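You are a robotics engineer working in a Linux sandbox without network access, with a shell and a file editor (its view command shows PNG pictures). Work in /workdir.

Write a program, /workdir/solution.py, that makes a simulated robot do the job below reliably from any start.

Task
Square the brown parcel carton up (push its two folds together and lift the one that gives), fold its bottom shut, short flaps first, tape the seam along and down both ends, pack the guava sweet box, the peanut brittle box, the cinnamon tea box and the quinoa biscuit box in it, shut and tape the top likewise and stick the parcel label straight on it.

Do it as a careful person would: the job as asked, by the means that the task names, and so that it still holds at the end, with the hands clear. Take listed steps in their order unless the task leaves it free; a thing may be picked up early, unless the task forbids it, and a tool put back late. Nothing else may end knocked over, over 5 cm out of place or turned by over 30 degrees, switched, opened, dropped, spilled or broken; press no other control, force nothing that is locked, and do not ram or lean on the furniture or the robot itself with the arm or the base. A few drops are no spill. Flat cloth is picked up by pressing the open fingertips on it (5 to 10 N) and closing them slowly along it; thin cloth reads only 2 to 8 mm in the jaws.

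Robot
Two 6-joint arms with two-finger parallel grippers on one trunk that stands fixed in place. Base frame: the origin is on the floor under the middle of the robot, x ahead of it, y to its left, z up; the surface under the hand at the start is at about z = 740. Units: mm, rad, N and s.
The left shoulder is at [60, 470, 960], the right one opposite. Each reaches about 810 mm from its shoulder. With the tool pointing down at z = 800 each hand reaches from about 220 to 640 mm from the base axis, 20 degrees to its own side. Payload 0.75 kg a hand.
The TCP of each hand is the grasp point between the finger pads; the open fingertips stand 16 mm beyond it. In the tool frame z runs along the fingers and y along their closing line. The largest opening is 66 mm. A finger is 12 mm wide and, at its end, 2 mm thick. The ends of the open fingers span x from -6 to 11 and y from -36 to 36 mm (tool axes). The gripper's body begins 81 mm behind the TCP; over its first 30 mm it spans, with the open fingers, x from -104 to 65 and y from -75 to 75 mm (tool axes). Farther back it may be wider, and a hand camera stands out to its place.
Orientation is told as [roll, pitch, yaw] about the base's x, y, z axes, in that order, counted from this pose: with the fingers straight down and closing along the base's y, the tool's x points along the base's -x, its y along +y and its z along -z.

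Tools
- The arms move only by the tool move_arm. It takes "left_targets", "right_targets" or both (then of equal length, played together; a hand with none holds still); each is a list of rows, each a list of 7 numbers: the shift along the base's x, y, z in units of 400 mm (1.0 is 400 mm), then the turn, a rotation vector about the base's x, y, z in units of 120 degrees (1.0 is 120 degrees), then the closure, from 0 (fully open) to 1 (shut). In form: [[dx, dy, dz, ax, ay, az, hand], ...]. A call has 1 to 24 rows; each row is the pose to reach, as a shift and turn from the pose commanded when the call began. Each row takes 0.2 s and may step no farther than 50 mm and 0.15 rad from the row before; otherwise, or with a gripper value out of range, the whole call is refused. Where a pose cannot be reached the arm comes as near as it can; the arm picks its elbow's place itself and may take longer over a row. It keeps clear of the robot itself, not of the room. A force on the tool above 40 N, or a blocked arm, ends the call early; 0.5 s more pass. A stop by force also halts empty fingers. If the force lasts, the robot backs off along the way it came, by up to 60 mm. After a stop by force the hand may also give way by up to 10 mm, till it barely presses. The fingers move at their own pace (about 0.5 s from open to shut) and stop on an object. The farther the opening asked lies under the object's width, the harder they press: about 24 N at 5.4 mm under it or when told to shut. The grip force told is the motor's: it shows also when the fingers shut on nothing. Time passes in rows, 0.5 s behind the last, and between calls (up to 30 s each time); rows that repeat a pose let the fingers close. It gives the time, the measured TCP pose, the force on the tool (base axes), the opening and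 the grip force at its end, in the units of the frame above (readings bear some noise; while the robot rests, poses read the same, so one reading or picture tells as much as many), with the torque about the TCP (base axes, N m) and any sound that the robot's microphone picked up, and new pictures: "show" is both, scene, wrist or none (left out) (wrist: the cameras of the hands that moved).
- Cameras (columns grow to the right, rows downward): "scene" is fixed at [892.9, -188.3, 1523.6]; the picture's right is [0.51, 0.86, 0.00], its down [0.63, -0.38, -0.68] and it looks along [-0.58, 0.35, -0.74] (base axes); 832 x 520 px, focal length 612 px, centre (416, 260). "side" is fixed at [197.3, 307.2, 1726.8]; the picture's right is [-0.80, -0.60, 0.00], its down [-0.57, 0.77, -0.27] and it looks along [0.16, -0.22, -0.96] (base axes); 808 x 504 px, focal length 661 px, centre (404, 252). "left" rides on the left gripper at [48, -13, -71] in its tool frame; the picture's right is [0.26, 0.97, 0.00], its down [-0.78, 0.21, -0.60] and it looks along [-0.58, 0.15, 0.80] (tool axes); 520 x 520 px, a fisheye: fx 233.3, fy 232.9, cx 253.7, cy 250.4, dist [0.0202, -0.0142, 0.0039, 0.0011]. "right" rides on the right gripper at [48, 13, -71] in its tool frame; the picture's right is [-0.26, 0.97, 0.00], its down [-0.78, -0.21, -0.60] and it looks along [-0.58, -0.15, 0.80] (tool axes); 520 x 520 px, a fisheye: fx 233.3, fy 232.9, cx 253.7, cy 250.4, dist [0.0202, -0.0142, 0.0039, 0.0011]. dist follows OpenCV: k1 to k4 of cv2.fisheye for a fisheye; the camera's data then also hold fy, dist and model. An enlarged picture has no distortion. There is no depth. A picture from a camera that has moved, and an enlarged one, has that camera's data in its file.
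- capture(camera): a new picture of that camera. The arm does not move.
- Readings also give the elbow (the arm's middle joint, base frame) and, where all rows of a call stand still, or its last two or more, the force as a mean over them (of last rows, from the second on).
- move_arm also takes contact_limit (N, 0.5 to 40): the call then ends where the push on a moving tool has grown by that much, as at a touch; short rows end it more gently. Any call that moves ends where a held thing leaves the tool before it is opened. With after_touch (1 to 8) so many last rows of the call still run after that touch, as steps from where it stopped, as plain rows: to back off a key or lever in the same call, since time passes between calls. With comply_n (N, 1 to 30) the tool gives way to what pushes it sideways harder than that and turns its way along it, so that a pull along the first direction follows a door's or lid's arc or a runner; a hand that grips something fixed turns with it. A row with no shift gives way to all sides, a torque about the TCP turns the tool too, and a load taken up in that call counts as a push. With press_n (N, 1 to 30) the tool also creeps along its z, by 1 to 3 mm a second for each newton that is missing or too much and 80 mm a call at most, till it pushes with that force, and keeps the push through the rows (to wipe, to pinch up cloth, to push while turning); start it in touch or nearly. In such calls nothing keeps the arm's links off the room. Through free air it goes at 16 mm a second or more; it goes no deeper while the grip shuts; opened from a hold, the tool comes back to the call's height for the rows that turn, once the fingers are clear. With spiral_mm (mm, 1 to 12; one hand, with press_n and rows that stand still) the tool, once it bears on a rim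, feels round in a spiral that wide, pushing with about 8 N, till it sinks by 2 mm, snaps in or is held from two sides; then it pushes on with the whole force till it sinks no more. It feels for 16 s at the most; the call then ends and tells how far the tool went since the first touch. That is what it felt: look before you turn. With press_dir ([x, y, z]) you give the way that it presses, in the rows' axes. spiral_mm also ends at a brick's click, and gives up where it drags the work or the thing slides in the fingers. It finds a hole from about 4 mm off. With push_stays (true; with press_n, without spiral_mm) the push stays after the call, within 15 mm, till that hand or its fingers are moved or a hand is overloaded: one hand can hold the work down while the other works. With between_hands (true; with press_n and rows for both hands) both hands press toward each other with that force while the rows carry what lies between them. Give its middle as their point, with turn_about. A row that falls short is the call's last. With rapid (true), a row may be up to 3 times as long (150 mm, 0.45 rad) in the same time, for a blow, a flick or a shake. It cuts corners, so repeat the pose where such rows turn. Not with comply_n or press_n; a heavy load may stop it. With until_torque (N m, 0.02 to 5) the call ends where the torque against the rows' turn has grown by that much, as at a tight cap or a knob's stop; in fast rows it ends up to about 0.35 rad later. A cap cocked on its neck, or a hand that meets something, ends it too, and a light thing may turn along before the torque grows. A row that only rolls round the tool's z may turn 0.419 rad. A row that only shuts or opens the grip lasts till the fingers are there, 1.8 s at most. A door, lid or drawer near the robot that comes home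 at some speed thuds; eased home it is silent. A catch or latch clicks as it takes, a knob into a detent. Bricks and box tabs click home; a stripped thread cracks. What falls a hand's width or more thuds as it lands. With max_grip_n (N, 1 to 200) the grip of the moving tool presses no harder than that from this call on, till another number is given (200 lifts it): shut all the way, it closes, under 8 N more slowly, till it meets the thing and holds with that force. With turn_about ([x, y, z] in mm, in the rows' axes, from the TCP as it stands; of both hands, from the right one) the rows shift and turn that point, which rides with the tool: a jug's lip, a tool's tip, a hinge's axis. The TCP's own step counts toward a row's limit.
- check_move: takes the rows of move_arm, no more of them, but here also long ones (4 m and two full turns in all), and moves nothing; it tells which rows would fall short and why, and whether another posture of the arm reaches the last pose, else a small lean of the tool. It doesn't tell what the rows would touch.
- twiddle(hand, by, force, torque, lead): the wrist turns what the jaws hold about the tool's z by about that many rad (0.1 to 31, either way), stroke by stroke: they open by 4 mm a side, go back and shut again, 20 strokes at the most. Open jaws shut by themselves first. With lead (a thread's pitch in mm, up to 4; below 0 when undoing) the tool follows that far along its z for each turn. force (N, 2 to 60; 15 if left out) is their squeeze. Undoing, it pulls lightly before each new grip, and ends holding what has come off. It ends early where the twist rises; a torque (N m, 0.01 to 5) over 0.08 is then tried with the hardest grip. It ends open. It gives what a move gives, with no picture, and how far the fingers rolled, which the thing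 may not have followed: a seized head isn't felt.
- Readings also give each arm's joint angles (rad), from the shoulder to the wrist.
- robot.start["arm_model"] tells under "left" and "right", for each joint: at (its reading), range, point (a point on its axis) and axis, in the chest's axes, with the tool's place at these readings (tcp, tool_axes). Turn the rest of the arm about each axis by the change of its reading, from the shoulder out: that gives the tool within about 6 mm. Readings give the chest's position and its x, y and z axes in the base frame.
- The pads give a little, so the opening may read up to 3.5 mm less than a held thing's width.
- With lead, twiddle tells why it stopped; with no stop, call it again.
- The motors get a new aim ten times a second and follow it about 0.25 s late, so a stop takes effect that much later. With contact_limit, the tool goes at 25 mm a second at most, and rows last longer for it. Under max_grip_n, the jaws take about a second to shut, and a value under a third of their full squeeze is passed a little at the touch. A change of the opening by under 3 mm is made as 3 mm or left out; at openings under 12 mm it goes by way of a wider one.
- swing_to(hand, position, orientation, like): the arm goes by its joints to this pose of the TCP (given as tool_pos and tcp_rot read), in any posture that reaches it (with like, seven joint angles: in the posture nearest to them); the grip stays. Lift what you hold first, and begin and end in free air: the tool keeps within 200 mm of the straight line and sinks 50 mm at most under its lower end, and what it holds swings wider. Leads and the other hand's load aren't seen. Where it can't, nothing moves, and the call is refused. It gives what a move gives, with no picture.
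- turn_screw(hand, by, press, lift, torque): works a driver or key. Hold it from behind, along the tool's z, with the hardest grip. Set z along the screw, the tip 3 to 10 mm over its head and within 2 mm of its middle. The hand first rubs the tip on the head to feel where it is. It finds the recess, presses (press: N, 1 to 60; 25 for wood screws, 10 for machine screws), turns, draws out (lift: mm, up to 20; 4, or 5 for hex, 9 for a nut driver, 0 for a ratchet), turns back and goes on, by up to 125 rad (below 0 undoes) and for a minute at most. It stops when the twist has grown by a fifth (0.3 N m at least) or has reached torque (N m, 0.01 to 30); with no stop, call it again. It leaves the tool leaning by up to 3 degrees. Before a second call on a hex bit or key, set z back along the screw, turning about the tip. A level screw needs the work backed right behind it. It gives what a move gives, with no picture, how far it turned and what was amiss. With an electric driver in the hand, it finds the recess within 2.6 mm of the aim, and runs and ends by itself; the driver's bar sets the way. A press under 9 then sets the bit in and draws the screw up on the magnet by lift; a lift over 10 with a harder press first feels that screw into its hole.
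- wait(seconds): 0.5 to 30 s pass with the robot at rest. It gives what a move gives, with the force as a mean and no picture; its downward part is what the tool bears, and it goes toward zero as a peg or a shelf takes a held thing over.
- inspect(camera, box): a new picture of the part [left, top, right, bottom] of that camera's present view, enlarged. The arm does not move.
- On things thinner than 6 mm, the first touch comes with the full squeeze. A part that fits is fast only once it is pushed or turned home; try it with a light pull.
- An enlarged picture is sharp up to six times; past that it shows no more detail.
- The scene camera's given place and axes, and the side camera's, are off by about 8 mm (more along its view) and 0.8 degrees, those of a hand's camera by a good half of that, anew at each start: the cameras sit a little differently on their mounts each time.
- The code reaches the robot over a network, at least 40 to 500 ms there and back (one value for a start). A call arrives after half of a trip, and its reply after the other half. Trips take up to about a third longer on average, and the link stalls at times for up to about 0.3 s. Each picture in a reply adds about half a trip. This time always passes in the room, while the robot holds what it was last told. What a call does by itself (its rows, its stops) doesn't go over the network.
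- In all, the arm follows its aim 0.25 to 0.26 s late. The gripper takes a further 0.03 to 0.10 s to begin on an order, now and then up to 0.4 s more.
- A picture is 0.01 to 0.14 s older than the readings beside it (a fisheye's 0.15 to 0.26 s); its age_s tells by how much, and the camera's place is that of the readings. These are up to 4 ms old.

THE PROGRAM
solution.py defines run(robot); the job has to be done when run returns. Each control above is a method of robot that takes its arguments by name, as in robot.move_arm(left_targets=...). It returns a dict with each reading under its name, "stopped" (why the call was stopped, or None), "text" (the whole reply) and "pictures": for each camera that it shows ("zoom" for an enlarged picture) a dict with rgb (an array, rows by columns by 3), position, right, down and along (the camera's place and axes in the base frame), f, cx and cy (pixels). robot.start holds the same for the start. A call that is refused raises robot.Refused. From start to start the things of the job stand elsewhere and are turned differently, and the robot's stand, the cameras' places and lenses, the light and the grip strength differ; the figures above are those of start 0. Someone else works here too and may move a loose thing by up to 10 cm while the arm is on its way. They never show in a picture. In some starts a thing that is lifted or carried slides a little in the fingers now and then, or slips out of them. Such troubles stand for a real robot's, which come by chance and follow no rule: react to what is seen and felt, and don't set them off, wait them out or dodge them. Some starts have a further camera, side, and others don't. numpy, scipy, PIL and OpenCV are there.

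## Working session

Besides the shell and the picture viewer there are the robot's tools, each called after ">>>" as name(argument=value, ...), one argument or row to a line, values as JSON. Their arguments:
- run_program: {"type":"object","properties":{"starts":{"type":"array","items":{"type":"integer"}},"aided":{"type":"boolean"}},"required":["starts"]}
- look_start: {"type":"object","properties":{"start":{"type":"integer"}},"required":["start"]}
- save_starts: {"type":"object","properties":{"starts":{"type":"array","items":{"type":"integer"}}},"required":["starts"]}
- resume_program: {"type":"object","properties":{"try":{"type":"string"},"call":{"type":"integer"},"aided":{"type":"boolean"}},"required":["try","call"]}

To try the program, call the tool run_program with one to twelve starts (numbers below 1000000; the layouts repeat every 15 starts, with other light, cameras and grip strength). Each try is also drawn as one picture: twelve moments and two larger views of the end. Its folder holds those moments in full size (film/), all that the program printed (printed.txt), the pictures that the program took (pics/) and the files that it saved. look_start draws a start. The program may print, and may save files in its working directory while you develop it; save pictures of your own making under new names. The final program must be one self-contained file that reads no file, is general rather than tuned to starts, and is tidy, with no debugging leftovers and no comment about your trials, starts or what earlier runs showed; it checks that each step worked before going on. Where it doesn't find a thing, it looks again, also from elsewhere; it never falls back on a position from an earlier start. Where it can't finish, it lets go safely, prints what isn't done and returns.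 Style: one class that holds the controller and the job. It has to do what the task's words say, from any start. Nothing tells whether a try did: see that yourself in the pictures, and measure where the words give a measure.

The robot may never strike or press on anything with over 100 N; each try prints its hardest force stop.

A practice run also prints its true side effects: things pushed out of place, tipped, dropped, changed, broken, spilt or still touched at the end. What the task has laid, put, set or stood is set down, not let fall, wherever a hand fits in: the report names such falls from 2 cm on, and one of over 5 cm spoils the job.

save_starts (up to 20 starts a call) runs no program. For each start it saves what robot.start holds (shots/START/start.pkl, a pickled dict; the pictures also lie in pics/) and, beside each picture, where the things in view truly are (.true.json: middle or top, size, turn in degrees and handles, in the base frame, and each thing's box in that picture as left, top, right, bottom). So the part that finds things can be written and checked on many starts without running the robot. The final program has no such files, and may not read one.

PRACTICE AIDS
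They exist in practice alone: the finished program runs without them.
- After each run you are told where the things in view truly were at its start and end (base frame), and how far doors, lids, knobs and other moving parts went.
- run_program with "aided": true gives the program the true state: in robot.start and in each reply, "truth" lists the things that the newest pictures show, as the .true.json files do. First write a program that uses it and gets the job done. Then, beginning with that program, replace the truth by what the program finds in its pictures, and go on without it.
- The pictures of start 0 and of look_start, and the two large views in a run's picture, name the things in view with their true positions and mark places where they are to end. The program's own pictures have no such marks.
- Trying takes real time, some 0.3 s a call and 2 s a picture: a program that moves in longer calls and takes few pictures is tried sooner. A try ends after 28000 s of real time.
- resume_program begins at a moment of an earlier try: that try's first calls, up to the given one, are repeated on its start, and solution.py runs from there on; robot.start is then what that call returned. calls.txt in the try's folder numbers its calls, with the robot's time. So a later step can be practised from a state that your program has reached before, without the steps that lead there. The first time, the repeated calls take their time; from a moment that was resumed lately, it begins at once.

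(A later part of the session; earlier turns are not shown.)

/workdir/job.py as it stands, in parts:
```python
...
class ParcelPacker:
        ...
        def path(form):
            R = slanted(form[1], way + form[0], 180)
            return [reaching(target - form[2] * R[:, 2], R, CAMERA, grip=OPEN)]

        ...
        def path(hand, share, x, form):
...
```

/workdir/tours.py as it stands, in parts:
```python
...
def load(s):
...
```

```bash
cd /workdir; for k in 15 17; do echo "--- $k"; sed -n '/== 10/,$p' runs/075_start$k/log.txt | grep -v "carton" | cut -c1-130 | head -42; done
```

```text
--- 15
 372 == 10 pack the guava sweet box t=997/1161
 375   loca guava  0 [348.5 -57.2  86.2] moved [-0.5  0.5 -1.2] err [ 0.5  1.8 -1.8] q85 s78 
 379   carr guava  0 [370.  -80.   86.5] moved [ 21.5 -22.8   0.2] err [ 1.   1.  -0.5] q88 s96 
 379 TROUBLE the guava sweet box has moved [('<lambda>', 1645), ('pack', 1460), ('carry', 1430)]
 383   loca guava  0 [369.2 -80.8  86.4] moved [-0.8 -0.8 -0.1] err [ 0.2  0.2 -0.6] q87 s52 
 386   carr guava  0 [370.2 -54.8  86.9] moved [ 1.  26.   0.5] err [ 1.2 26.2 -0.1] q60 s81 
 386 TROUBLE the guava sweet box has moved [('<lambda>', 1645), ('pack', 1457), ('hand_over', 1481)]
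 389   loca guava  0 [369.5 -80.8  86.6] moved [ -0.8 -26.   -0.2] err [ 0.5  0.2 -0.4] q87 s76 
 392   carr guava  0 [370.8 -55.   86.8] moved [ 1.2 25.8  0.1] err [ 1.8 26.  -0.2] q57 s82 
 392 TROUBLE the guava sweet box has moved [('<lambda>', 1645), ('pack', 1457), ('hand_over', 1481)]
 395   loca guava  0 [369.2 -80.   85.4] moved [ -1.5 -25.   -1.4] err [ 0.2  1.  -1.6] q87 s82 
 398   carr guava  0 [371.8 -55.8  85.1] moved [ 2.5 24.2 -0.2] err [ 2.8 25.2 -1.9] q59 s82 
 398 TROUBLE the guava sweet box has moved [('<lambda>', 1645), ('pack', 1457), ('hand_over', 1481)]
 401   loca guava  0 [369.5 -80.8  85.8] moved [ -2.2 -25.    0.6] err [ 0.5  0.2 -1.2] q87 s83 
 404   carr guava  0 [370.5 -55.8  87.4] moved [ 1.  25.   1.6] err [ 1.5 25.2  0.4] q56 s82 
 404 TROUBLE the guava sweet box has moved [('<lambda>', 1645), ('pack', 1457), ('hand_over', 1481)]
 407   loca guava  0 [369.8 -80.8  85.8] moved [ -0.8 -25.   -1.6] err [ 0.8  0.2 -1.2] q87 s44 
 410   carr guava  0 [370.2 -56.2  87.9] moved [ 0.5 24.5  2.1] err [ 1.2 24.8  0.9] q54 s81 
 410 TROUBLE the guava sweet box has moved [('<lambda>', 1645), ('pack', 1457), ('hand_over', 1481)]
 413   loca guava  0 [369.8 -80.8  85.6] moved [ -0.5 -24.5  -2.2] err [ 0.8  0.2 -1.4] q88 s87 
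 416   carr guava  0 [370.8 -55.5  85.9] moved [ 1.  25.2  0.2] err [ 1.8 25.5 -1.1] q61 s82 
 416 TROUBLE the guava sweet box has moved [('<lambda>', 1645), ('pack', 1457), ('hand_over', 1481)]
 416 FAILED pack the guava sweet box the guava sweet box has moved
 419 END stage 10 t=1099
--- 17
 472 == 10 pack the guava sweet box t=1158/1406
 475   loca guava  0 [352.8 -45.2  89.4] moved [-0.5  1.   0.2] err [-0.2  1.8  0.4] q88 s65 
 479   carr guava  0 [352.2 -46.   89.5] moved [-0.5 -0.8  0.1] err [-0.8  1.   0.5] q91 s97 
 490 == 11 pack the peanut brittle box t=1207/1453
 495   loca peanut 0 [ 352.  -157.    89.8] moved [0.  0.5 0.2] err [0.  2.  0.8] q93 s79 
 499   carr peanut 0 [ 353.  -157.5   89.2] moved [ 1.  -0.5 -0.5] err [1.  1.5 0.2] q92 s89 
 516   loca peanut 0 [384.   90.   71.2] moved [-1.   0.   1.2] err [0.  1.  1.2] q87 s62 
 519   carr peanut 0 [383.8  89.   70.2] moved [-0.2 -1.  -1. ] err [-0.2  0.   0.2] q92 s90 
 529 == 12 pack the cinnamon tea box t=1307/1548
 532   loca cinnam 0 [439.8 -46.5  89.6] moved [0.2 0.2 0. ] err [0.8 1.5 0.6] q76 s83 
 535   carr cinnam None [439.8 -46.5  89.6] moved [0. 0. 0.] err [83.8 38.5 -0.4] q39 s68 
 536 !! stopped in row 7 (right hand): the force on the tool passed its limit at 53 N (the readings are from after the stop); the 
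 536 TROUBLE a move was cut short (stopped in row 7 (right hand): the force on the tool passed its limit at 53 N (the readings are
 537 !! stopped in row 3 (right hand): the force on the tool passed its limit at 47 N (the readings are from after the stop); the 
 537 TROUBLE a move was cut short (stopped in row 3 (right hand): the force on the tool passed its limit at 47 N (the readings are
 538 !! stopped in row 3 (right hand): the force on the tool passed its limit at 52 N (the readings are from after the stop); the 
 538 TROUBLE a move was cut short (stopped in row 3 (right hand): the force on the tool passed its limit at 52 N (the readings are
 539 !! stopped in row 3 (right hand): the force on the tool passed its limit at 53 N (the readings are from after the stop); the 
 539 TROUBLE a move was cut short (stopped in row 3 (right hand): the force on the tool passed its limit at 53 N (the readings are
 540 !! stopped in row 3 (right hand): the force on the tool passed its limit at 51 N (the readings are from after the stop); the 
 540 TROUBLE a move was cut short (stopped in row 3 (right hand): the force on the tool passed its limit at 51 N (the readings are
 541 !! stopped in row 3 (right hand): the force on the tool passed its limit at 46 N (the readings are from after the stop); the 
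 541 TROUBLE a move was cut short (stopped in row 3 (right hand): the force on the tool passed its limit at 46 N (the readings are
 542 !! stopped in row 3 (right hand): the force on the tool passed its limit at 48 N (the readings are from after the stop); the 
 542 TROUBLE a move was cut short (stopped in row 3 (right hand): the force on the tool passed its limit at 48 N (the readings are
 542 FAILED pack the cinnamon tea box a move was cut short (stopped in row 3 (right hand): the force on the tool passed its limit 
 543 !! stopped in row 3 (right hand): the force on the tool passed its limit at 49 N (the readings are from after the stop); the 
 547 END stage 12 t=1340
```

View /workdir/runs/075_start23/film.png

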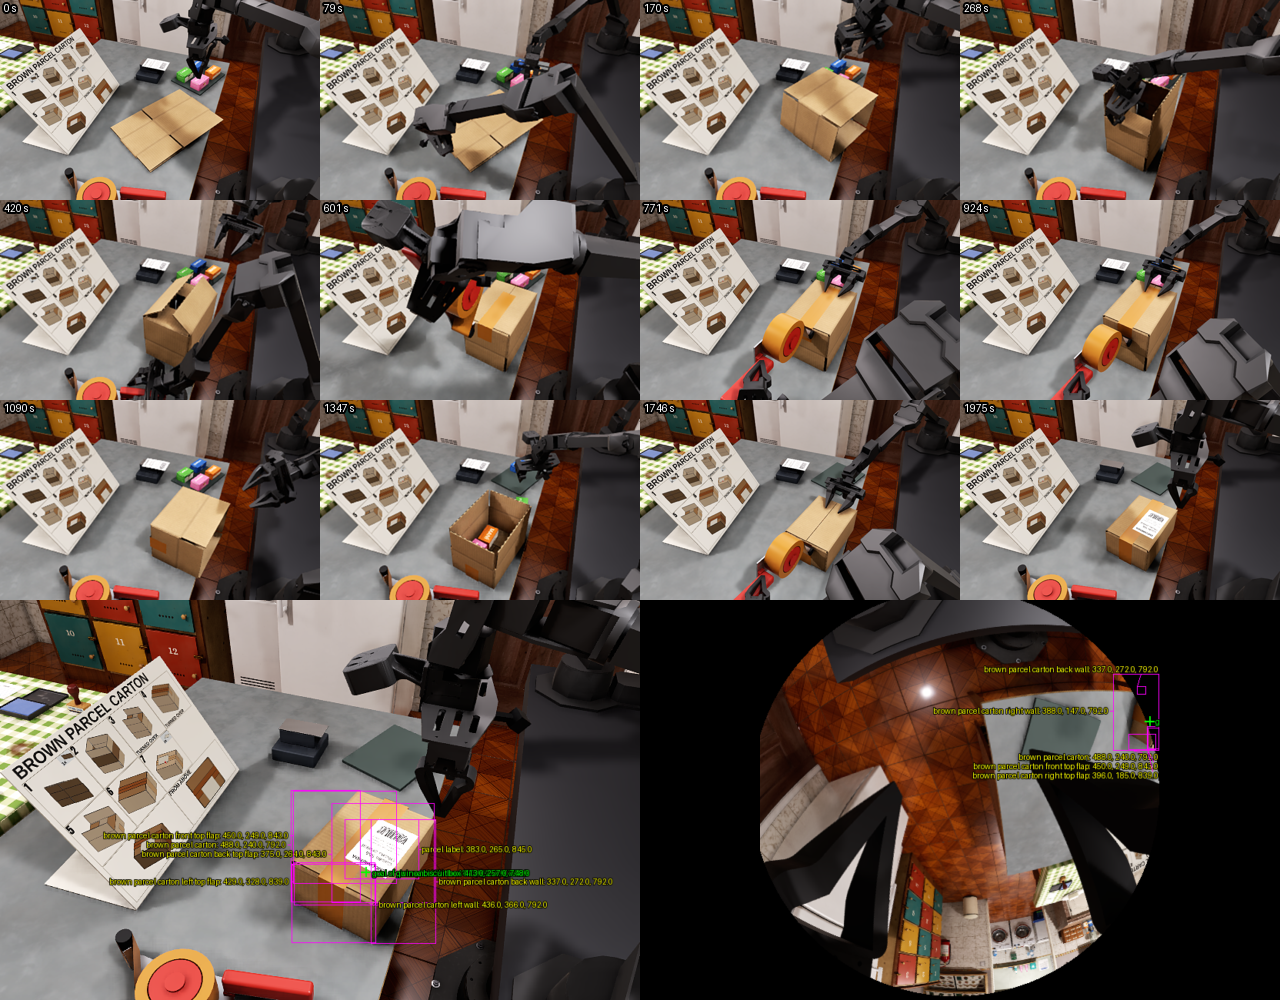

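```bash
cd /workdir; cat t31.py; for k in 15 16 17 22 23 25 26 27; do echo "--- $k"; grep -h "  tape \|== 7\|== 18" runs/075_start$k/log.txt | awk '{ if ($2=="tape" && NF<9) printf "%s:%s,%s,%s,%s | ", $1,$4,$5,$6,$7; else if ($2=="tape") {m=999; for(i=4;i<=NF;i++) if($i<m)m=$i; printf "top%s ", m} else printf "\n%s %s ", $2,$3}'; echo; done; grep -h "tape_left\|tape_right" runs/075_start23/moves.txt | cut -c1-200 | sed -n '1,46p'
```

```text
import pickle,cv2,numpy as np,sys
ims=[]
for f in sys.argv[1:]:
    v=pickle.load(open(f,'rb')); ims.append(cv2.imdecode(v[1],1))
n=min(3,len(ims))
while len(ims)%n: ims.append(0*ims[0])
cv2.imwrite('v/m.png',np.vstack([np.hstack(ims[i:i+n]) for i in range(0,len(ims),n)]))
--- 15

== 7 top0 269:85,82,79,80 | top0 271:72,74,76,75 | top3 328:80,78,77,78 | top89 330:77,80,83,74 | 
--- 16

== 7 top0 267:84,85,82,81 | top78 269:5,9,78,81 | top2 327:88,89,91,80 | top74 329:6,10,77,79 | top1 387:91,80,89,86 | top77 389:7,17,76,80 | top1 450:94,93,89,83 | top79 452:6,8,78,79 | top4 510:94,90,87,93 | top70 512:4,6,75,75 | top1 525:86,87,91,96 | top70 527:3,7,73,75 | top1 536:98,95,95,94 | top69 538:1,8,74,73 | 
--- 17

== 7 top0 245:0,1,1,0 | top3 247:89,90,75,91 | top0 306:2,2,0,0 | top2 308:94,84,86,84 | top0 367:0,1,0,0 | top84 369:87,80,78,86 | top0 428:82,81,73,72 | top86 430:91,89,87,87 | 
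--- 22

== 7 top0 244:75,74,70,76 | top0 246:61,49,60,71 | top1 272:73,81,69,80 | top0 274:61,58,76,65 | top2 331:83,75,69,71 | top78 333:66,62,69,81 | 
== 18 top4 697:87,95,91,84 | top83 699:84,80,79,82 | 
--- 23

== 7 top0 244:94,87,83,86 | top0 246:96,93,99,89 | top0 304:91,90,86,86 | top0 306:88,91,90,90 | top0 364:88,87,88,86 | top0 366:94,99,91,95 | top3 423:88,82,81,81 | top91 425:86,94,89,92 | 
== 18 top0 777:102,100,98,91 | top92 779:95,90,87,86 | 
--- 25

== 7 top1 243:77,73,73,69 | top76 245:73,77,75,76 | 
== 18 top6 605:78,84,81,84 | top1 607:73,72,68,68 | 
--- 26

== 7 top1 248:79,76,74,73 | top80 250:79,81,78,86 | 
== 18 top0 588:89,85,86,87 | top84 590:81,76,77,75 | 
--- 27

== 7 top2 244:85,82,80,79 | top0 246:69,64,66,74 | top0 305:84,83,83,82 | top61 307:70,69,74,76 | 
== 18 top2 661:96,95,98,98 | top79 663:84,80,74,75 | 
201 tape_left 1354 | r [  1.5 -69.3  56.9] lag [ 1.5 -1.3  0.9] F [0.1 0.1 1.9] w 62.9 
202 tape_left 1355 | r [  0.9 -60.    6.6] lag [ 0.9 -2.   4.6] F [-2.9 -5.6 22. ] w 46.0 
203 tape_left 1358 | l [  7.8 323.2   4.5] lag [0.8 1.1 2.8] F [-3.2 -3.9 -2.9] w 21.7 
205 tape_left 1361 heard: rip | l [  7.5 298.5   3.3] lag [ 0.4 -1.1  1.7] F [ 3.6 10.9 -7.9] w 21.7 | r [ -5.  -56.9   6.7] lag [-5.   1.1  4.7] F [-2.5 -5.7 22. ] w 45.9 
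207 tape_left 1362 heard: rip, rip | l [  5.5 296.9  45.9] lag [-1.5 -2.7 -1.8] F [ 0.2  4.8 -9.5] w 21.9 
209 tape_left 1363 | l [  8.1 259.3 149.3] lag [0.8 0.9 2.4] F [ 4.1  5.8 -4.4] w 21.9 | r [  0.2 -58.3   7. ] lag [ 0.2 -0.3  4.9] F [-0.5 -1.5 15.9] w 46.0 
210 tape_left 1363 | l [  7.5 164.8 196.8] lag [0.3 0.7 0.7] F [ 2.2  0.5 -7.3] w 21.9 | r [  0.3 -58.3   7. ] lag [ 0.3 -0.3  4.9] F [-0.9 -1.8 16.1] w 46.0 
211 tape_left 1364 | l [  5.7 167.3 183.5] lag [-1.4  3.  -2.5] F [5.2 2.9 0.7] w 21.9 
212 tape_left 1365 heard: rip, rip, rip | l [  5.8  20.7 194.1] lag [-1.2  2.9 -2.8] F [-4.3  1.8 -4.1] w 22.8 
215 tape_right 1378 | r [-58.5 -74.9   9.1] lag [-0.6  0.1  7. ] F [-1.1 -2.3 18. ] w 18.7 
216 tape_right 1379 heard: rip, rip | l [   5.8 -100.1  193.9] lag [-1.2  2.2 -3. ] F [-4.2  4.4 -4.3] w 22.7 
217 tape_right 1380 | l [   5.8 -202.8  193.6] lag [-1.3  1.2  2.1] F [-5.7  8.1 -9.2] w 21.7 
219 tape_right 1382 heard: snap | l [  -3.9 -236.6  104.5] lag [-0.3  0.3 -1.2] F [  5.4 -10.1  -3.9] w 21.7 
220 tape_right 1384 | l [  -1.7 -209.5  107. ] lag [1.9 3.4 1.3] F [  5.2 -14.2  -3.3] w 22.5 
221 tape_right 1387 | l [  -3.  -205.9  107. ] lag [0.6 1.8 1.3] F [  4.9 -15.7  -2.7] w 22.8 
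222 tape_right 1387 | l [  -3.6 -204.8  107.3] lag [-0.   0.6  1.6] F [  6.  -15.6  -1.5] w 22.8 
223 tape_right 1387 heard: rip | l [  -3.2 -203.   118.8] lag [0.3 1.2 1.1] F [ 0.6 -5.1 -8.9] w 22.8 
224 tape_right 1387 heard: rip | l [  -3.2 -202.5  132.8] lag [0.4 2.7 3.2] F [-2.4 -1.1 -7.5] w 22.8 
225 tape_right 1387 | l [  -3.  -202.8  143.2] lag [0.5 3.  1.6] F [-3.2  1.3 -7.2] w 22.8 
226 tape_right 1387 heard: rip | l [  -2.7 -203.2  155.4] lag [0.9 4.8 3.8] F [-4.3  3.9 -7.1] w 22.8 
227 tape_right 1388 | l [   8.2 -185.4  200.1] lag [ 1.2 -0.3 -1.9] F [ 6.1 -8.2  0.3] w 21.8 
228 tape_right 1389 heard: snap | l [  7.6  39.2 241.8] lag [0.5 1.2 1.2] F [ 7.1 -0.8  1.1] w 21.8 
229 tape_right 1389 | l [  5.4 266.6 249.4] lag [-1.8 -0.4  2.3] F [-5.7 -3.6 -9.6] w 21.7 
262 tape_left 1354 | r [  0.1 -69.   55.8] lag [ 0.  -0.9 -0.2] F [0.7 1.3 2.4] w 63.0 
263 tape_left 1355 | r [ -1.2 -59.3   6.7] lag [-1.2 -1.3  4.6] F [ 0.7  0.  21.3] w 46.0 
264 tape_left 1358 | l [  5.6 321.5   3. ] lag [-0.8 -0.2  1.4] F [-3.2 -5.1 -2.2] w 21.7 
266 tape_left 1361 heard: rip | l [  7.2 296.5   1.5] lag [ 0.  -2.4 -0.1] F [ 4.3 10.  -7.9] w 21.7 | r [ -7.9 -56.3   6.8] lag [-7.8  1.7  4.8] F [-2.9 -5.4 21.1] w 46.0 
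268 tape_left 1362 heard: rip, rip | l [  6.7 294.9  45.5] lag [-0.4 -3.9 -2. ] F [ 2.4  6.9 -8.1] w 21.8 
270 tape_left 1363 | l [  7.3 259.8 146.3] lag [-0.1  2.1 -0.1] F [ 4.4  6.6 -4.2] w 21.8 | r [ -3.6 -57.3   6.8] lag [-3.5  0.7  4.6] F [ 2.6  1.4 17.3] w 46.0 
271 tape_left 1363 | l [  7.4 164.1 193.7] lag [ 0.1  0.2 -1.7] F [ 1.4  1.5 -7.4] w 21.8 | r [ -3.5 -57.4   6.8] lag [-3.4  0.6  4.6] F [ 1.2  0.8 17.1] w 46.0 
272 tape_left 1364 heard: rip | l [  5.8 165.6 183.6] lag [-1.5  1.7 -1.8] F [4.7 2.6 2.9] w 21.8 
273 tape_left 1365 heard: rip, rip | l [  6.1  20.3 192.9] lag [-1.   2.7 -3.3] F [-4.8  3.1 -2.5] w 22.8 
276 tape_right 1378 | r [-57.7 -75.4   9. ] lag [ 0.2 -0.4  6.8] F [-0.3  0.5 19.8] w 18.6 
277 tape_right 1379 heard: rip, rip, rip | l [  5.5 -98.8 192.7] lag [-1.6  3.6 -3.4] F [-4.5  2.6 -1.7] w 22.8 
278 tape_right 1380 | l [   5.5 -203.5  190.1] lag [-1.6  0.3 -0.6] F [-5.3  7.7 -8.9] w 22.2 
280 tape_right 1382 heard: snap | l [  -4.8 -238.1  101.2] lag [-1.3 -0.9 -3.8] F [  5.6 -11.8  -2.6] w 21.8 
281 tape_right 1384 | l [  -1.7 -209.5  103.9] lag [ 1.8  3.7 -1.1] F [ 2.8 -9.5 -4.5] w 22.2 
282 tape_right 1387 | l [  -1.8 -207.3  104.2] lag [ 1.7  2.5 -0.7] F [  5.4 -14.2  -2.5] w 22.3 
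283 tape_right 1387 | l [  -2.5 -203.3  104.4] lag [ 1.1  1.7 -0.6] F [  5.9 -14.4  -2.6] w 22.7 
284 tape_right 1387 | l [  -3.6 -200.6  113.9] lag [ 0.   0.4 -3.1] F [ 1.1 -8.5 -8.5] w 22.8 
285 tape_right 1387 heard: rip | l [  -3.4 -200.5  129.2] lag [0.2 2.3 0.3] F [-4.4  1.6 -8.1] w 22.8 
286 tape_right 1387 heard: rip | l [  -3.4 -200.3  139. ] lag [ 0.2  1.6 -1.9] F [-0.8 -2.6 -6.9] w 22.8 
287 tape_right 1387 | l [  -3.7 -199.8  148.2] lag [-0.2  1.4 -2.7] F [-2.9 -0.8 -7.4] w 22.8 
288 tape_right 1388 heard: rip | l [   7.4 -186.6  198.2] lag [ 0.4 -1.1 -3.2] F [ 6.5 -9.9  0. ] w 21.8 
289 tape_right 1389 heard: snap | l [  7.4  37.3 239.1] lag [ 0.3 -0.1 -1.1] F [ 6.1 -2.  -0.2] w 21.7 
290 tape_right 1389 | l [  5.  267.2 246.9] lag [-2.1  1.  -0. ] F [-4.6 -4.7 -7.8] w 21.7 
```

```bash
cd /workdir; for k in 15 17 22 23 25 27; do echo "--- $k"; grep -h "  tape " runs/075_start$k/log.txt | awk 'NF>9' | awk 'NR%2==0' | cut -c1-110; done; for k in 16 17; do echo "--- $k"; grep -h "hold" runs/075_start$k/log.txt | head -8 | cut -c1-120;  grep -h "tape_right" runs/075_start$k/moves.txt | cut -c1-120 | sed -n '1,13p'; done
```

```text
--- 15
 271   tape False 73 1 0 1 3 1 1 4 3 3 2 3 39 92 93 93 89 91 86 86 87
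 330   tape True 89 90 92 95 95 96 97 97 95 95 98 95 95 94 98 94 96 96 95 91 89
--- 17
 247   tape False 3 66 86 89 93 91 90 91 92 90 89 94 92 89 89 90 90 89 91 89 90
 308   tape False 2 77 87 90 90 87 91 90 92 89 91 90 89 92 91 88 89 90 89 89 87
 369   tape True 84 85 85 87 90 90 92 95 91 94 91 93 91 94 90 94 92 89 90 89 88
 430   tape True 86 86 86 87 90 90 90 88 90 90 91 92 88 89 90 92 86 91 90 89 89
--- 22
 246   tape False 1 0 2 94 99 95 95 96 95 94 91 90 90 89 90 85 86 86 82 82 72
 274   tape False 1 1 0 88 95 96 97 95 95 93 93 89 89 88 87 87 89 82 82 82 72
 333   tape True 94 94 94 97 94 97 98 93 95 95 91 93 91 89 91 85 87 85 85 84 78
 699   tape True 83 89 91 95 94 93 92 98 95 97 98 94 92 90 92 92 90 89 88 86 93
--- 23
 246   tape False 1 0 0 1 10 102 103 101 100 102 99 100 101 100 99 97 96 97 96 95 94
 306   tape False 0 91 93 96 99 100 101 102 101 101 100 102 100 100 100 98 97 96 94 94 93
 366   tape False 0 93 95 97 100 100 101 100 101 100 99 101 101 100 97 97 96 96 96 94 93
 425   tape True 91 91 93 94 100 100 101 101 100 102 101 101 101 101 97 96 96 96 94 95 94
 779   tape True 92 94 95 100 100 101 101 103 103 101 104 102 100 97 98 99 98 95 94 95 97
--- 25
 245   tape True 82 85 86 87 90 91 91 90 91 90 91 89 89 89 88 88 86 86 84 84 76
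 607   tape False 1 85 86 88 91 93 93 91 90 92 93 91 89 89 88 87 86 87 86 86 90
--- 27
 246   tape False 0 82 94 95 95 95 95 92 92 92 90 88 88 86 87 84 83 81 80 80 60
 307   tape True 93 94 94 95 95 94 93 92 91 91 89 88 88 87 86 84 85 82 80 81 61
 663   tape True 88 88 91 94 95 97 95 96 97 98 96 95 94 94 94 93 93 93 92 92 79
--- 16
 221   hold [-0.8 -2.5 48.5 -1.2] 8457 handle [-4.5 -2.   0.5] centre [2.6 0.3 1.5]
 227   hold [-0.8 -2.6 48.5 -1. ] 8279 handle [-3.  -0.8 -1.2] centre [3.8 1.  0.8]
 241   hold [-0.2 -2.5 47.8 -2.4] 8622 handle [-4.   1.3  0.5] centre [2.5 3.7 1.1]
 281   hold [ 2.2 -1.9 46.1 -0.6] 9852 handle [-4.8 -1.4  0.4] centre [1.8 0.  1.4]
 287   hold [ 2.5 -1.9 46.2 -0.6] 9565 handle [-3.  -0.6 -0.7] centre [4.  1.  1.3]
 301   hold [ 2.5 -1.9 46.2 -2.4] 9844 handle [-4.7  1.9  0.7] centre [2.  3.5 1.4]
 341   hold [ 5.  -5.  47.4 -0.6] 9683 handle [-2.1 -1.5 -3.1] centre [4.6 0.3 0.1]
 347   hold [ 5.2 -5.  47.  -0.6] 9463 handle [-0.5 -1.3 -4.1] centre [ 5.6  0.6 -0.3]
238 tape_right 1378 | r [-59.3 -74.5   8.4] lag [-1.2  0.4  6.3] F [-1.3  0.7 18.8] w 18.3 
239 tape_right 1379 heard: rip, rip, rip | l [ 11.4 -99.1 197.7] lag [0.4 3.1 0.1] F [-2.9  4.2  3. ] w 21.8 
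240 tape_right 1380 | l [  10.  -203.5  190.7] lag [-0.8  0.6 -1.3] F [-5.4  6.  -8.2] w 21.8 
242 tape_right 1382 heard: snap | l [   0.5 -236.1  101.8] lag [ 0.2  1.  -4.1] F [  5.9 -10.2  -2.8] w 21.8 
243 tape_right 1384 | l [   2.2 -209.1  103.4] lag [ 1.9  4.  -2.5] F [ 1.1 -6.  -5.6] w 22.0 
244 tape_right 1387 | l [   2.4 -208.5  103.9] lag [ 2.   3.1 -2. ] F [ 0.6 -7.5 -6. ] w 22.0 
245 tape_right 1387 | l [   1.8 -206.9  104.2] lag [ 1.5  3.  -1.7] F [  4.2 -12.6  -3.7] w 22.1 
246 tape_right 1387 | l [   2.8 -204.3  115.7] lag [ 2.5  4.8 -2.2] F [ 1.7 -6.3 -7.6] w 22.3 
247 tape_right 1387 heard: rip | l [   2.7 -203.5  127.2] lag [ 2.4  4.9 -2.7] F [ 1.2 -6.2 -7.8] w 22.4 
248 tape_right 1387 heard: rip | l [   3.  -203.8  139.8] lag [ 2.7  4.9 -2.1] F [ 1.9 -6.6 -7. ] w 22.4 
249 tape_right 1387 | l [   3.3 -203.   149.9] lag [ 3.   4.9 -2. ] F [ 0.6 -5.8 -7.2] w 22.4 
250 tape_right 1388 | l [  11.4 -186.1  197.1] lag [ 0.4 -0.9 -4.9] F [ 5.5 -8.4 -0.5] w 21.8 
251 tape_right 1389 heard: snap | l [ 11.   37.6 238.9] lag [ 0.1 -0.2 -1.7] F [ 5.1 -2.4 -1. ] w 21.7 
--- 17
 199   hold [-1.5 -4.  51.9  0.9] 6317 handle [-8.1 -0.7 -9.3] centre [-2.1 -0.7  5.8]
 205   hold [ 1.2 -4.  49.6  0.4] 6448 handle [-4.6 -0.2 -7.8] centre [2.4 0.7 3.3]
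 219   hold [-1.8 -2.6 47.9 -1.6] 6046 handle [-4.2  0.6 -3.1] centre [1.8 1.6 2.1]
 260   hold [ 3.  -3.5 48.8  0.2] 7142 handle [-4.5 -1.3 -7.5] centre [ 1.1 -0.3  3.3]
 266   hold [ 3.8 -3.5 48.6 -0.4] 7096 handle [-3.3 -0.5 -7.7] centre [3.4 0.7 3.3]
 280   hold [ 5.8 -3.  45.9 -1.5] 7444 handle [-2.9  0.4 -4.5] centre [4.2 1.8 0.7]
 321   hold [-1.  -4.  51.5  0.5] 6459 handle [-7.1 -0.2 -8.7] centre [-1.7 -0.8  5.2]
 327   hold [ 2.  -4.  50.  -0.5] 6564 handle [-4.  -0.1 -8.6] centre [2.5 0.5 3.7]
216 tape_right 1378 | r [-59.4 -74.1   8.8] lag [-1.5  0.9  6.6] F [-1.8 -7.4 19. ] w 18.9 
217 tape_right 1379 heard: rip, rip | l [ 14.7 -97.3 198.9] lag [2.5 4.9 3.4] F [-3.1  4.7  2.4] w 21.8 
218 tape_right 1380 | l [  11.4 -203.7  190.9] lag [-0.6 -0.3  0.8] F [-4.4  8.  -8. ] w 21.8 
220 tape_right 1382 heard: snap | l [   0.6 -238.6  107.5] lag [ 0.1 -0.9  0.1] F [ 4.6 -9.7 -3.7] w 21.8 
221 tape_right 1384 | l [   1.5 -213.1  107.3] lag [ 1.1  0.8 -0. ] F [  3.  -11.6  -4.2] w 21.8 
222 tape_right 1387 | l [   1.6 -212.9  107.5] lag [1.2 2.7 0.2] F [-3.5  0.9 -6.8] w 21.8 
223 tape_right 1387 | l [   1.3 -212.4  108.1] lag [0.9 3.4 0.8] F [-3.   2.  -6.3] w 21.8 
224 tape_right 1387 | l [   4.3 -213.2  121. ] lag [3.9 6.5 1.7] F [-3.7  3.2 -6.5] w 21.8 
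225 tape_right 1387 heard: rip | l [   4.1 -213.   129.8] lag [ 3.7  3.4 -1.5] F [ 0.3 -5.8 -8.8] w 21.8 
226 tape_right 1387 | l [   4.5 -213.2  143.2] lag [ 4.2  5.4 -0.1] F [-3.6  2.2 -7.4] w 21.8 
227 tape_right 1387 heard: rip | l [   4.2 -212.9  149.7] lag [ 3.9  4.6 -3.6] F [ 1.  -6.5 -7.3] w 21.8 
228 tape_right 1388 | l [  11.7 -187.3  200.6] lag [ 0.5 -1.8 -2.9] F [ 6.3 -9.4  0.4] w 21.8 
229 tape_right 1389 heard: snap | l [ 12.4  37.9 242.4] lag [ 1.3 -0.4  0.3] F [ 5.7 -1.4 -0.2] w 21.8 
```

```bash
cd /workdir; grep -h "tape_left" runs/075_start17/moves.txt | cut -c1-150 | sed -n '3,5p'; ls runs/075_start17/view0{199,205,219}.pkl runs/075_start16/view022*.pkl; grep -h "hold" runs/075_start{15,22,23,25,26,27}/log.txt | awk 'NR%3==2' | cut -c1-110; python3 t31.py runs/075_start17/view0199.pkl runs/075_start17/view0219.pkl runs/075_start16/view0221.pkl runs/075_start15/view0386.pkl runs/075_start17/view0535.pkl runs/075_start15/view0379.pkl
```

```text
204 tape_left 1358 | l [ 11.8 322.7   1.2] lag [ 0.3  0.1 -0.1] F [-3.5 -4.7 -2.3] w 21.8 
206 tape_left 1361 | l [ 11.8 297.3   0.2] lag [-0.2 -0.8 -1. ] F [ 4.5 11.7 -7.7] w 21.8 | r [ -4.8 -56.8   6.1] lag [-4.8  1.2  4. ] F [ 1.3  1.4 21
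208 tape_left 1362 | l [ 11.  294.8  44.6] lag [-0.8 -3.2 -2.5] F [ 1.9  7.2 -9.1] w 21.8 
runs/075_start16/view0221.pkl
runs/075_start16/view0227.pkl
runs/075_start17/view0199.pkl
runs/075_start17/view0205.pkl
runs/075_start17/view0219.pkl
 230   hold [-1.8  0.6 54.  -0.9] 6444 handle [-7.2 -0.3  2.8] centre [-0.9  0.3  3. ]
 289   hold [ 1.   2.4 58.2 -1.4] 5615 handle [-3.7 -0.8 -0.9] centre [2.5 1.6 0.3]
 205   hold [-7.8 -0.8 54.2 -1.8] 5728 handle [-7.7  0.6 -0.4] centre [-0.2  1.9  1.7]
 286   hold [-3.   0.5 55.  -1. ] 5914 handle [-8.1 -1.   2.8] centre [-1.2  0.7  2.7]
 652   hold [ 5.  -4.9 49.  -1. ] 8704 handle [-3.  -1.  -4.7] centre [ 3.9  1.2 -0.9]
 198   hold [-1.5 -0.4 55.5 -0.6] 6556 handle [-7.1 -1.9 -0.9] centre [-1.3 -0.5  0.4]
 259   hold [-1.   0.2 55.5 -0.5] 6588 handle [-7.9 -1.9 -1.3] centre [-0.7 -0.4 -0.1]
 318   hold [-1.5  0.  55.5 -0.6] 6454 handle [-6.8 -2.1 -1.1] centre [-0.6  0.  -0.4]
 378   hold [-4.2  0.  56.  -0.6] 5989 handle [-7.  -1.1 -2.2] centre [-0.4 -0.3 -0.7]
 732   hold [-1.  -2.  56.  -0.5] 6343 handle [-5.4 -2.  -2.8] centre [ 0.6 -0.5 -0.7]
 197   hold [ 6.5  0.  51.1  0.1] 8009 handle [-3.3 -2.1 -1.1] centre [ 3.7 -0.2  0.8]
 560   hold [ 3.2 -0.4 51.   0.1] 7664 handle [-4.2 -1.7 -0.4] centre [2.  0.6 1. ]
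 200   hold [-0.2 -0.6 48.2 -0.4] 8688 handle [-5.6 -1.2 -2.1] centre [ 0.8  0.5 -0.2]
 543   hold [ 3.  -3.5 49.  -0.5] 8615 handle [-2.4 -0.9 -5.8] centre [ 3.8  0.9 -1.5]
 198   hold [-3.   0.9 56.2  0.1] 6507 handle [-7.9  0.6  2.9] centre [-1.1  2.   3.4]
 259   hold [-1.   1.2 57.2 -0.1] 6472 handle [-6.9  0.1  1.6] centre [-0.2  1.2  3.1]
 616   hold [ 0.   2.  57.2  0. ] 6550 handle [-7.7  0.9  1.5] centre [-0.3  1.3  2.5]
```

View /workdir/v/m.png

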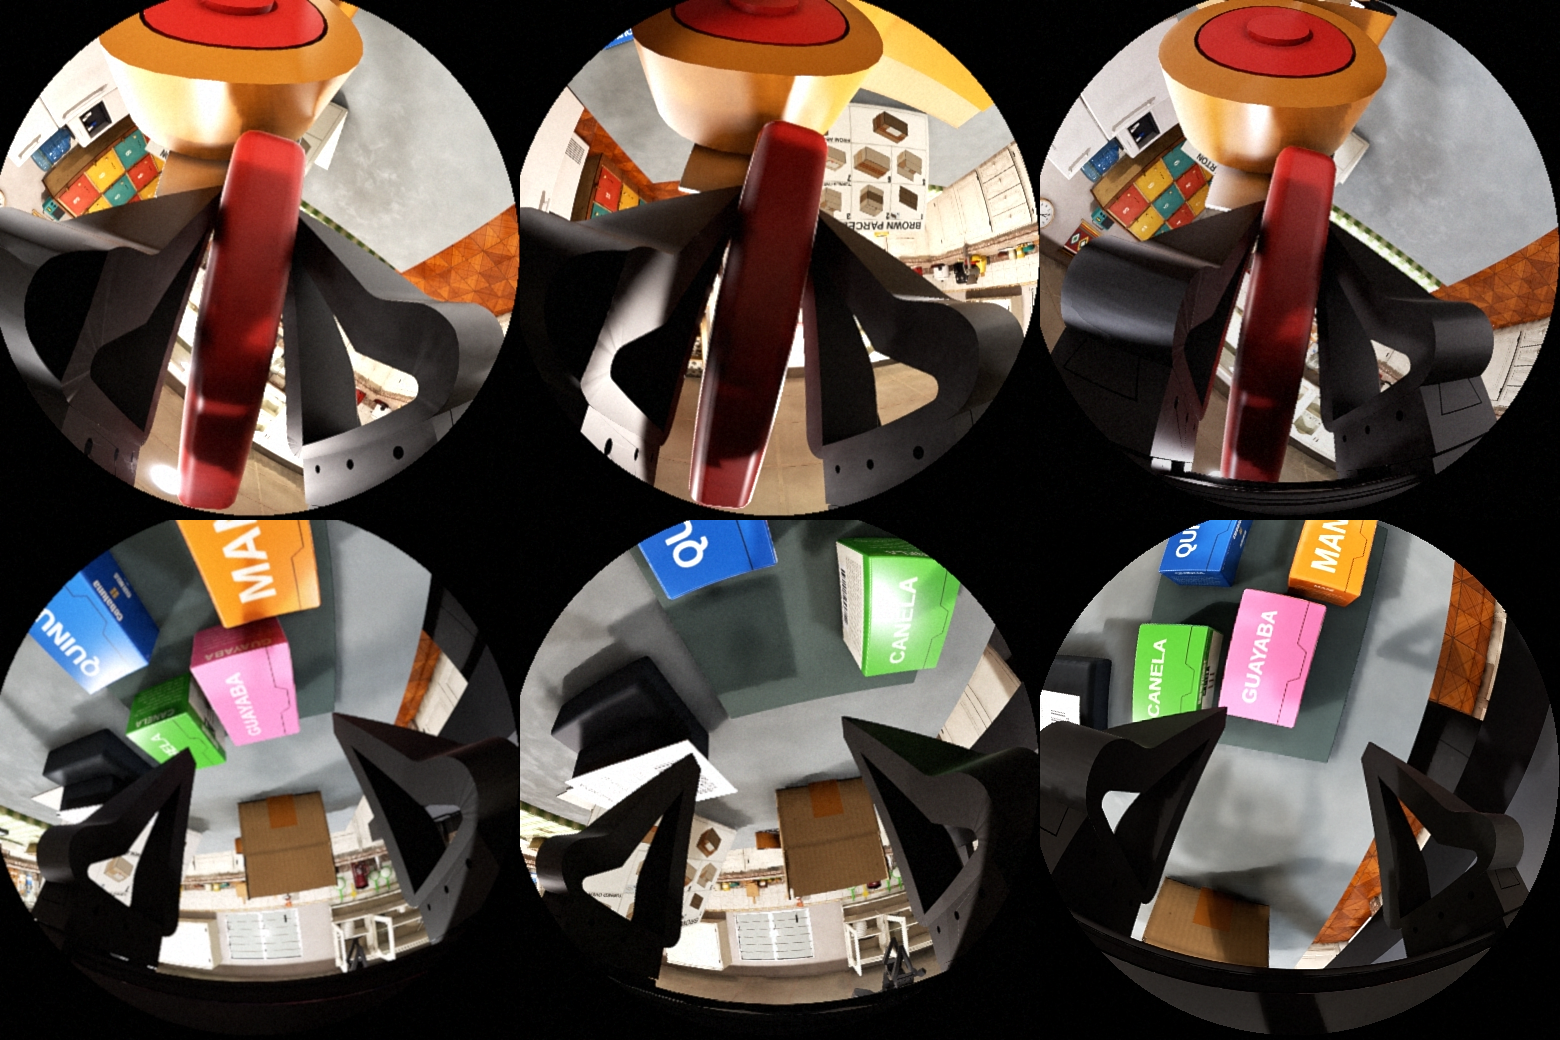

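```bash
cd /workdir; grep -h "^53[3-8] " runs/075_start17/moves.txt | cut -c1-170; grep -h "^29[7-9] \|^30[0-3] " runs/075_start25/moves.txt | cut -c1-190; grep -h -B6 -A3 '!!' runs/075_start25/log.txt | head -12 | cut -c1-250; python3 - <<'E'
import pickle,sys
sys.path.insert(0,'/workdir')
from dv import *
def jl(run):
    f=open(f'runs/{run}/jl.pkl','rb')
    while 1:
        try: yield pickle.load(f)
        except EOFError: return
np.set_printoptions(precision=2)
for run,ns in(('075_start17',(534,536)),('075_start25',(300,301)),('075_start20',(70,71))):
    for r in jl(run):
        if r[0] in ns: print(run,r[0],r[1],r[8],'aim',r[2],'last row',r[9][-1],len(r[9]),'push',r[4])
for run,ns in(('075_start16',(443,503)),('075_start22',(708,)),('075_start26',(241,))):
    for r in jl(run):
        if r[0] in ns: print(run,r[0],r[1],r[8]); print(r[9][[0,len(r[9])//2,-1]]); print('  got',r[6],'min|q4|',np.abs(r[9][:,4]).min())
E
sed -n '/== 1/,/TROUBLE/p' runs/075_start20/log.txt | cut -c1-150;  grep -h "^[5-7][0-9] " runs/075_start20/moves.txt | sed -n '6,22p' | cut -c1-200
```

```text
533 travel 655 | l [-146.5   49.6  241.8] lag [-0.9  0.4  0.8] F [-0.4  0.3 -2. ] w 65.6 
534 travel 655 | r [  70.5 -384.8  -15.1] lag [-0.3  1.7  0.3] F [-5.2 -4.5  0.6] w 65.9 
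536 carry 1432 | r [  71.1 -387.1  -43.2] lag [0. 0. 0.] F [-2.7 -3.9  5.9] w 64.6 
537 withdraw 1609 | r [  71.3 -386.4  -43.7] lag [0. 0. 0.] F [-7.8 -8.5  7.8] w 64.6 
538 withdraw 1609 | r [  71.1 -386.   -43.2] lag [0. 0. 0.] F [-6.1 -6.9  6.9] w 64.6 
297 carry 1437 | l [  52.5 -363.4  -22.3] lag [-1.1  0.9 -6.8] F [ 1.9 -0.8 -4.1] w 49.4 
298 travel 655 | l [ 199.1 -191.   103.9] lag [-0.2  2.2 -4. ] F [ 6.  -3.7 -4.8] w 49.4 
299 travel 655 | l [ 22.9  38.7 132.6] lag [-2.6 -0.3 -3.6] F [ 4.5 -1.8 -2.1] w 49.4 
300 carry 1439 | l [ 51.5  34.9 -35.4] lag [15.  -3.8 21.2] F [-10.    0.7  23.6] w 49.4 
301 carry 1440 | l [ 56.2  35.4 -37. ] lag [0. 0. 0.] F [-0.1 -0.1  0.8] w 49.4 
302 withdraw 1609 | l [ 39.4  38.  -52.1] lag [ 3.5 -0.9  4.6] F [0.1 1.  0.5] w 49.4 
303 withdraw 1609 | l [42.2 37.1 51.6] lag [ 4.9 -1.7  6.5] F [ 2.1 -0.5 -5.2] w 49.4 
 270   loca carton 0 [416.  269.8  -9.9] moved [ 0.8  0.2 -0.4] err [-1.   2.2  0.4] q68 s97 wall 89/89 b:90,?,90,90 t:0,-0,0,1
 275   conf carton 0 [406.8 276.8 -14.6] moved [-9.2  7.  -4.8] err [-10.2   9.2  -4.3] q65 s95 wall 89/89 b:90,90,90,90 t:0,-0,0,1
 287   loca carton 1 [430.5 328.5 -10.9] moved [0.5 0.5 1.1] err [-0.5  1.   0.4] q69 s98 wall 89/89 b:?,90,?,90 t:0,-0,1,1
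 287 == 10 pack the guava sweet box t=752/887
 290   loca guava  0 [414.8 -50.5 -85.4] moved [ 0.  -0.5  0. ] err [-0.2 -0.5 -0.4] q89 s71 
 294   carr guava  0 [415.2 -48.5 -85. ] moved [0.5 2.  0.4] err [0.2 1.5 0. ] q93 s76 
 301 !! stopped in row 6 (left hand): the force on the tool passed its limit at 40 N (the readings are from after the stop); the commanded pose is now the measured one
 301 TROUBLE a move was cut short (stopped in row 6 (left hand): the force on the tool passed its limit at 40 N (the readings are from after the stop); the commanded pose is now the measured one) [('<lambda>', 1645), ('pack', 1460), ('carry', 1440)]
 315   loca guava  0 [413.5 -50.8 -85.6] moved [-1.8 -2.2 -0.6] err [-0.5 -0.8  0.4] q87 s86 
 319   carr guava  0 [414.8 -48.8 -85.8] moved [ 1.2  2.  -0.1] err [0.8 1.2 0.2] q93 s70 
--
 441 == 14 fold the top's short flaps t=1205/1288
075_start17 534 right travel aim [ 0.68  0.63  1.47  0.53  0.79 -1.21] last row [ 0.68  0.63  1.47  0.53  0.79 -1.21] 12 push [0. 0. 0.]
075_start17 536 right carry aim [ 0.67  0.68  1.49  0.59  0.74 -1.29] last row [ 0.68  0.74  1.49  0.61  0.68 -1.32] 8 push [0. 0. 0.]
075_start25 300 left carry aim [ 0.4   0.37  2.09  2.51 -0.43  2.36] last row [ 0.4   0.37  2.09  2.51 -0.43  2.36] 20 push [0. 0. 0.]
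075_start25 301 left carry aim [ 0.4   0.35  2.07  2.45 -0.39  2.44] last row [ 0.4   0.41  2.09  2.46 -0.4   2.42] 6 push [0. 0. 0.]
075_start20 70 left both aim [-0.19  0.76  1.59  0.64  1.04 -0.65] last row [-0.19  0.76  1.59  0.64  1.04 -0.65] 15 push [ -7.62 -11.74   0.  ]
075_start20 70 right both aim [ 1.32  1.04  0.89  2.59 -0.89 -0.44] last row [ 1.32  1.04  0.89  2.59 -0.89 -0.44] 15 push [ 7.6  11.7  -1.19]
075_start20 71 left both aim [-0.19  0.74  1.62  0.65  1.03 -0.66] last row [-0.15  0.77  1.59  0.62  1.1  -0.73] 14 push [0. 0. 0.]
075_start20 71 right both aim [ 1.34  1.08  0.94  2.48 -0.85 -0.35] last row [ 1.34  0.84  1.14  2.28 -0.68 -0.3 ] 14 push [0. 0. 0.]
075_start16 443 right travel
[[ 1.21  0.58  1.21  0.86 -0.1   0.32]
 [ 1.15  0.46  1.36  0.25  0.21  0.09]
 [ 1.12  0.42  1.43  0.    0.34 -0.  ]]
  got [ 1.18  0.53  1.32 -0.1   0.01  0.84] min|q4| 0.013272675116650423
075_start16 503 right travel
[[ 1.21  0.58  1.21  0.86 -0.1   0.31]
 [ 1.15  0.47  1.36  0.25  0.21  0.09]
 [ 1.12  0.42  1.42  0.    0.34 -0.  ]]
  got [1.19 0.54 1.31 0.26 0.02 0.48] min|q4| 0.018071881604536877
075_start22 708 right travel
[[ 0.72  0.53  1.24  0.05  0.88  0.05]
 [ 0.85  0.56  1.49  0.44  0.22  0.39]
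 [ 0.97  0.58  1.7   0.77 -0.34  0.68]]
  got [0.89 0.58 1.57 0.75 0.01 0.27] min|q4| 0.03486662265945373
075_start26 241 right travel
[[ 1.2   0.54  1.27  0.85 -0.04  0.32]
 [ 1.15  0.47  1.35  0.25  0.24  0.09]
 [ 1.13  0.44  1.39 -0.    0.35  0.  ]]
  got [1.19 0.52 1.3  0.58 0.03 0.37] min|q4| 0.008559712568484201
  30 == 1 square the carton t=37/135
  34   loca carton 0 [449.2 314.5  17.6] moved [-1.8  2.   0.2] err [-2.9  1.3  0.4] q77 s98 wall 2/2 b:0,-0,0,0 t:0,-0,?,0
  34   slide [449.2 314.5  17.6] [409.8 290.  -33. ]
  38   conf carton 0 [453.5 311.5  17.1] moved [ 4.2 -3.  -0.5] err [ 1.3 -1.7 -0.1] q60 s95 wall 2/2 b:0,-0,0,0 t:0,?,?,?
  46   loca carton 0 [429.5 301.   -7. ] moved [ 0.  -1.2  0.7] err [-3.2  0.2  0.2] q72 s97 wall 2/2 b:0,-0,-0,-1 t:?,-0,?,0
  46   slide [429.5 301.   -7. ] [409.8 290.  -33. ]
  50   conf carton 0 [432.5 299.   -8.5] moved [ 3.  -2.  -1.5] err [-0.1 -1.8 -1.3] q64 s96 wall 2/2 b:0,-0,-0,-1 t:0,-0,?,?
  58   loca carton 0 [412.1 296.8 -33. ] moved [2.2 6.8 0. ] err [-1.2  3.1 -0.3] q73 s97 wall 2/2 b:0,-0,0,-1 t:?,-0,?,0
  58   folds [412.1 296.8 -33. ] 2 (30, -30)
  63   conf carton 0 [408.1 296.2 -32.5] moved [-4.  -0.5  0.5] err [-5.1  2.5  0.2] q72 s98 wall 2/2 b:0,-0,0,-1 t:0,-0,?,0
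  71 !! stopped in row 7 (right hand): the force on the tool passed its limit at 40 N (the readings are from after the stop); the commanded pose is no
  71 TROUBLE a move was cut short (stopped in row 7 (right hand): the force on the tool passed its limit at 40 N (the readings are from after the stop
56 travel 655 | r [  28.2 -192.4  308.7] lag [-1.1  0.5 -0.4] F [-0.9  2.  -2.4] w 65.8 
59 travel 655 | l [ -0.5 197.1  55.5] lag [-0.5  1.7 -0. ] F [-4.  -4.7  2.1] w 0.0 
60 travel 655 | r [-32.4 -84.5 328.8] lag [ 1.6  0.6 -1.3] F [ 1.3 -5.5  3.1] w 0.0 
61 travel 655 | r [   1.6 -201.6   64.3] lag [ 1.5 -0.1  0.3] F [ 3.7 -9.9  1.8] w 0.0 
64 feel_table 675 | r [   0.5 -204.4   -1.4] lag [ 0.5 -2.9 -2.1] F [ 2.1 -9.8  9.8] w 0.0 
65 feel_table 678 | r [   0.6 -204.2   25.9] lag [ 0.5 -2.6 -3.1] F [-2.1  5.9 -3. ] w 0.0 
66 settle 666 | r [  -1.5 -194.6    8.6] lag [-1.5 -0.1 -0.4] F [ 2.9 -8.7  2. ] w 0.0 
67 push_folds 1049 | l [ -0.6 195.6   8.6] lag [-0.6  0.1  0.1] F [-4.3 -3.5  3.1] w 0.0 
68 push_folds 1050 | l [ -2.2 186.5   0.5] lag [-2.4  6.9  0.1] F [ 4.7  7.6 -0.8] w 0.0 
69 both 1041 | l [ -2.2 186.1   2.6] lag [-2.3  3.6  2.1] F [-3.1  6.1  0.8] w 0.0 | r [  -2.3 -193.8    8. ] lag [-2.2  0.7 -1. ] F [  2.3 -14.6   2.1] w 0.0 
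70 both 1041 | l [ -3.9 181.8   0.4] lag [-3.9  1.2 -0.1] F [ 2.4 15.2 -0.9] w 0.0 | r [   3.7 -197.1   10.5] lag [  3.6  -3.2 -21.9] F [-8.7 11.6 -9.4] w 0.0 
71 both 1041 | l [ -1.2 178.3   6. ] lag [0. 0. 0.] F [-0.8 -1.   0.4] w 0.0 | r [   4.1 -201.5    4.2] lag [0. 0. 0.] F [ 3.7 -6.4  1.1] w 0.0 
72 withdraw 1609 | l [  1.1 185.5   7.2] lag [0.9 4.7 6.8] F [-1.7 10.2  0.2] w 0.0 | r [ -11.5 -184.4   54.7] lag [-11.3   8.6  21.8] F [  2.9 -24.1   6.3] w 0.0 
73 withdraw 1609 | l [  1.4 189.1   7.5] lag [1.2 6.5 7. ] F [-1.4  9.1  1.1] w 0.0 | r [ -12.  -188.6   25.3] lag [-11.8   5.5  16. ] F [  3.9 -21.1   3.4] w 0.0 
74 withdraw 1609 | l [  1.  189.9   5.4] lag [ 0.6 10.2  5.1] F [ 4.6  7.5 -4.2] w 0.0 | r [  -7.2 -188.4   24.4] lag [-7.   5.7 15.2] F [-2.5  1.4  0.8] w 0.0 
75 withdraw 1609 | l [  4.4 198.   14.2] lag [4.3 2.5 5.7] F [ 0.9  0.6 -3.5] w 0.0 
76 withdraw 1609 | l [  3.7 196.8  59.6] lag [3.6 1.3 4.1] F [ 0.3 -0.5 -4.5] w 0.0 
```

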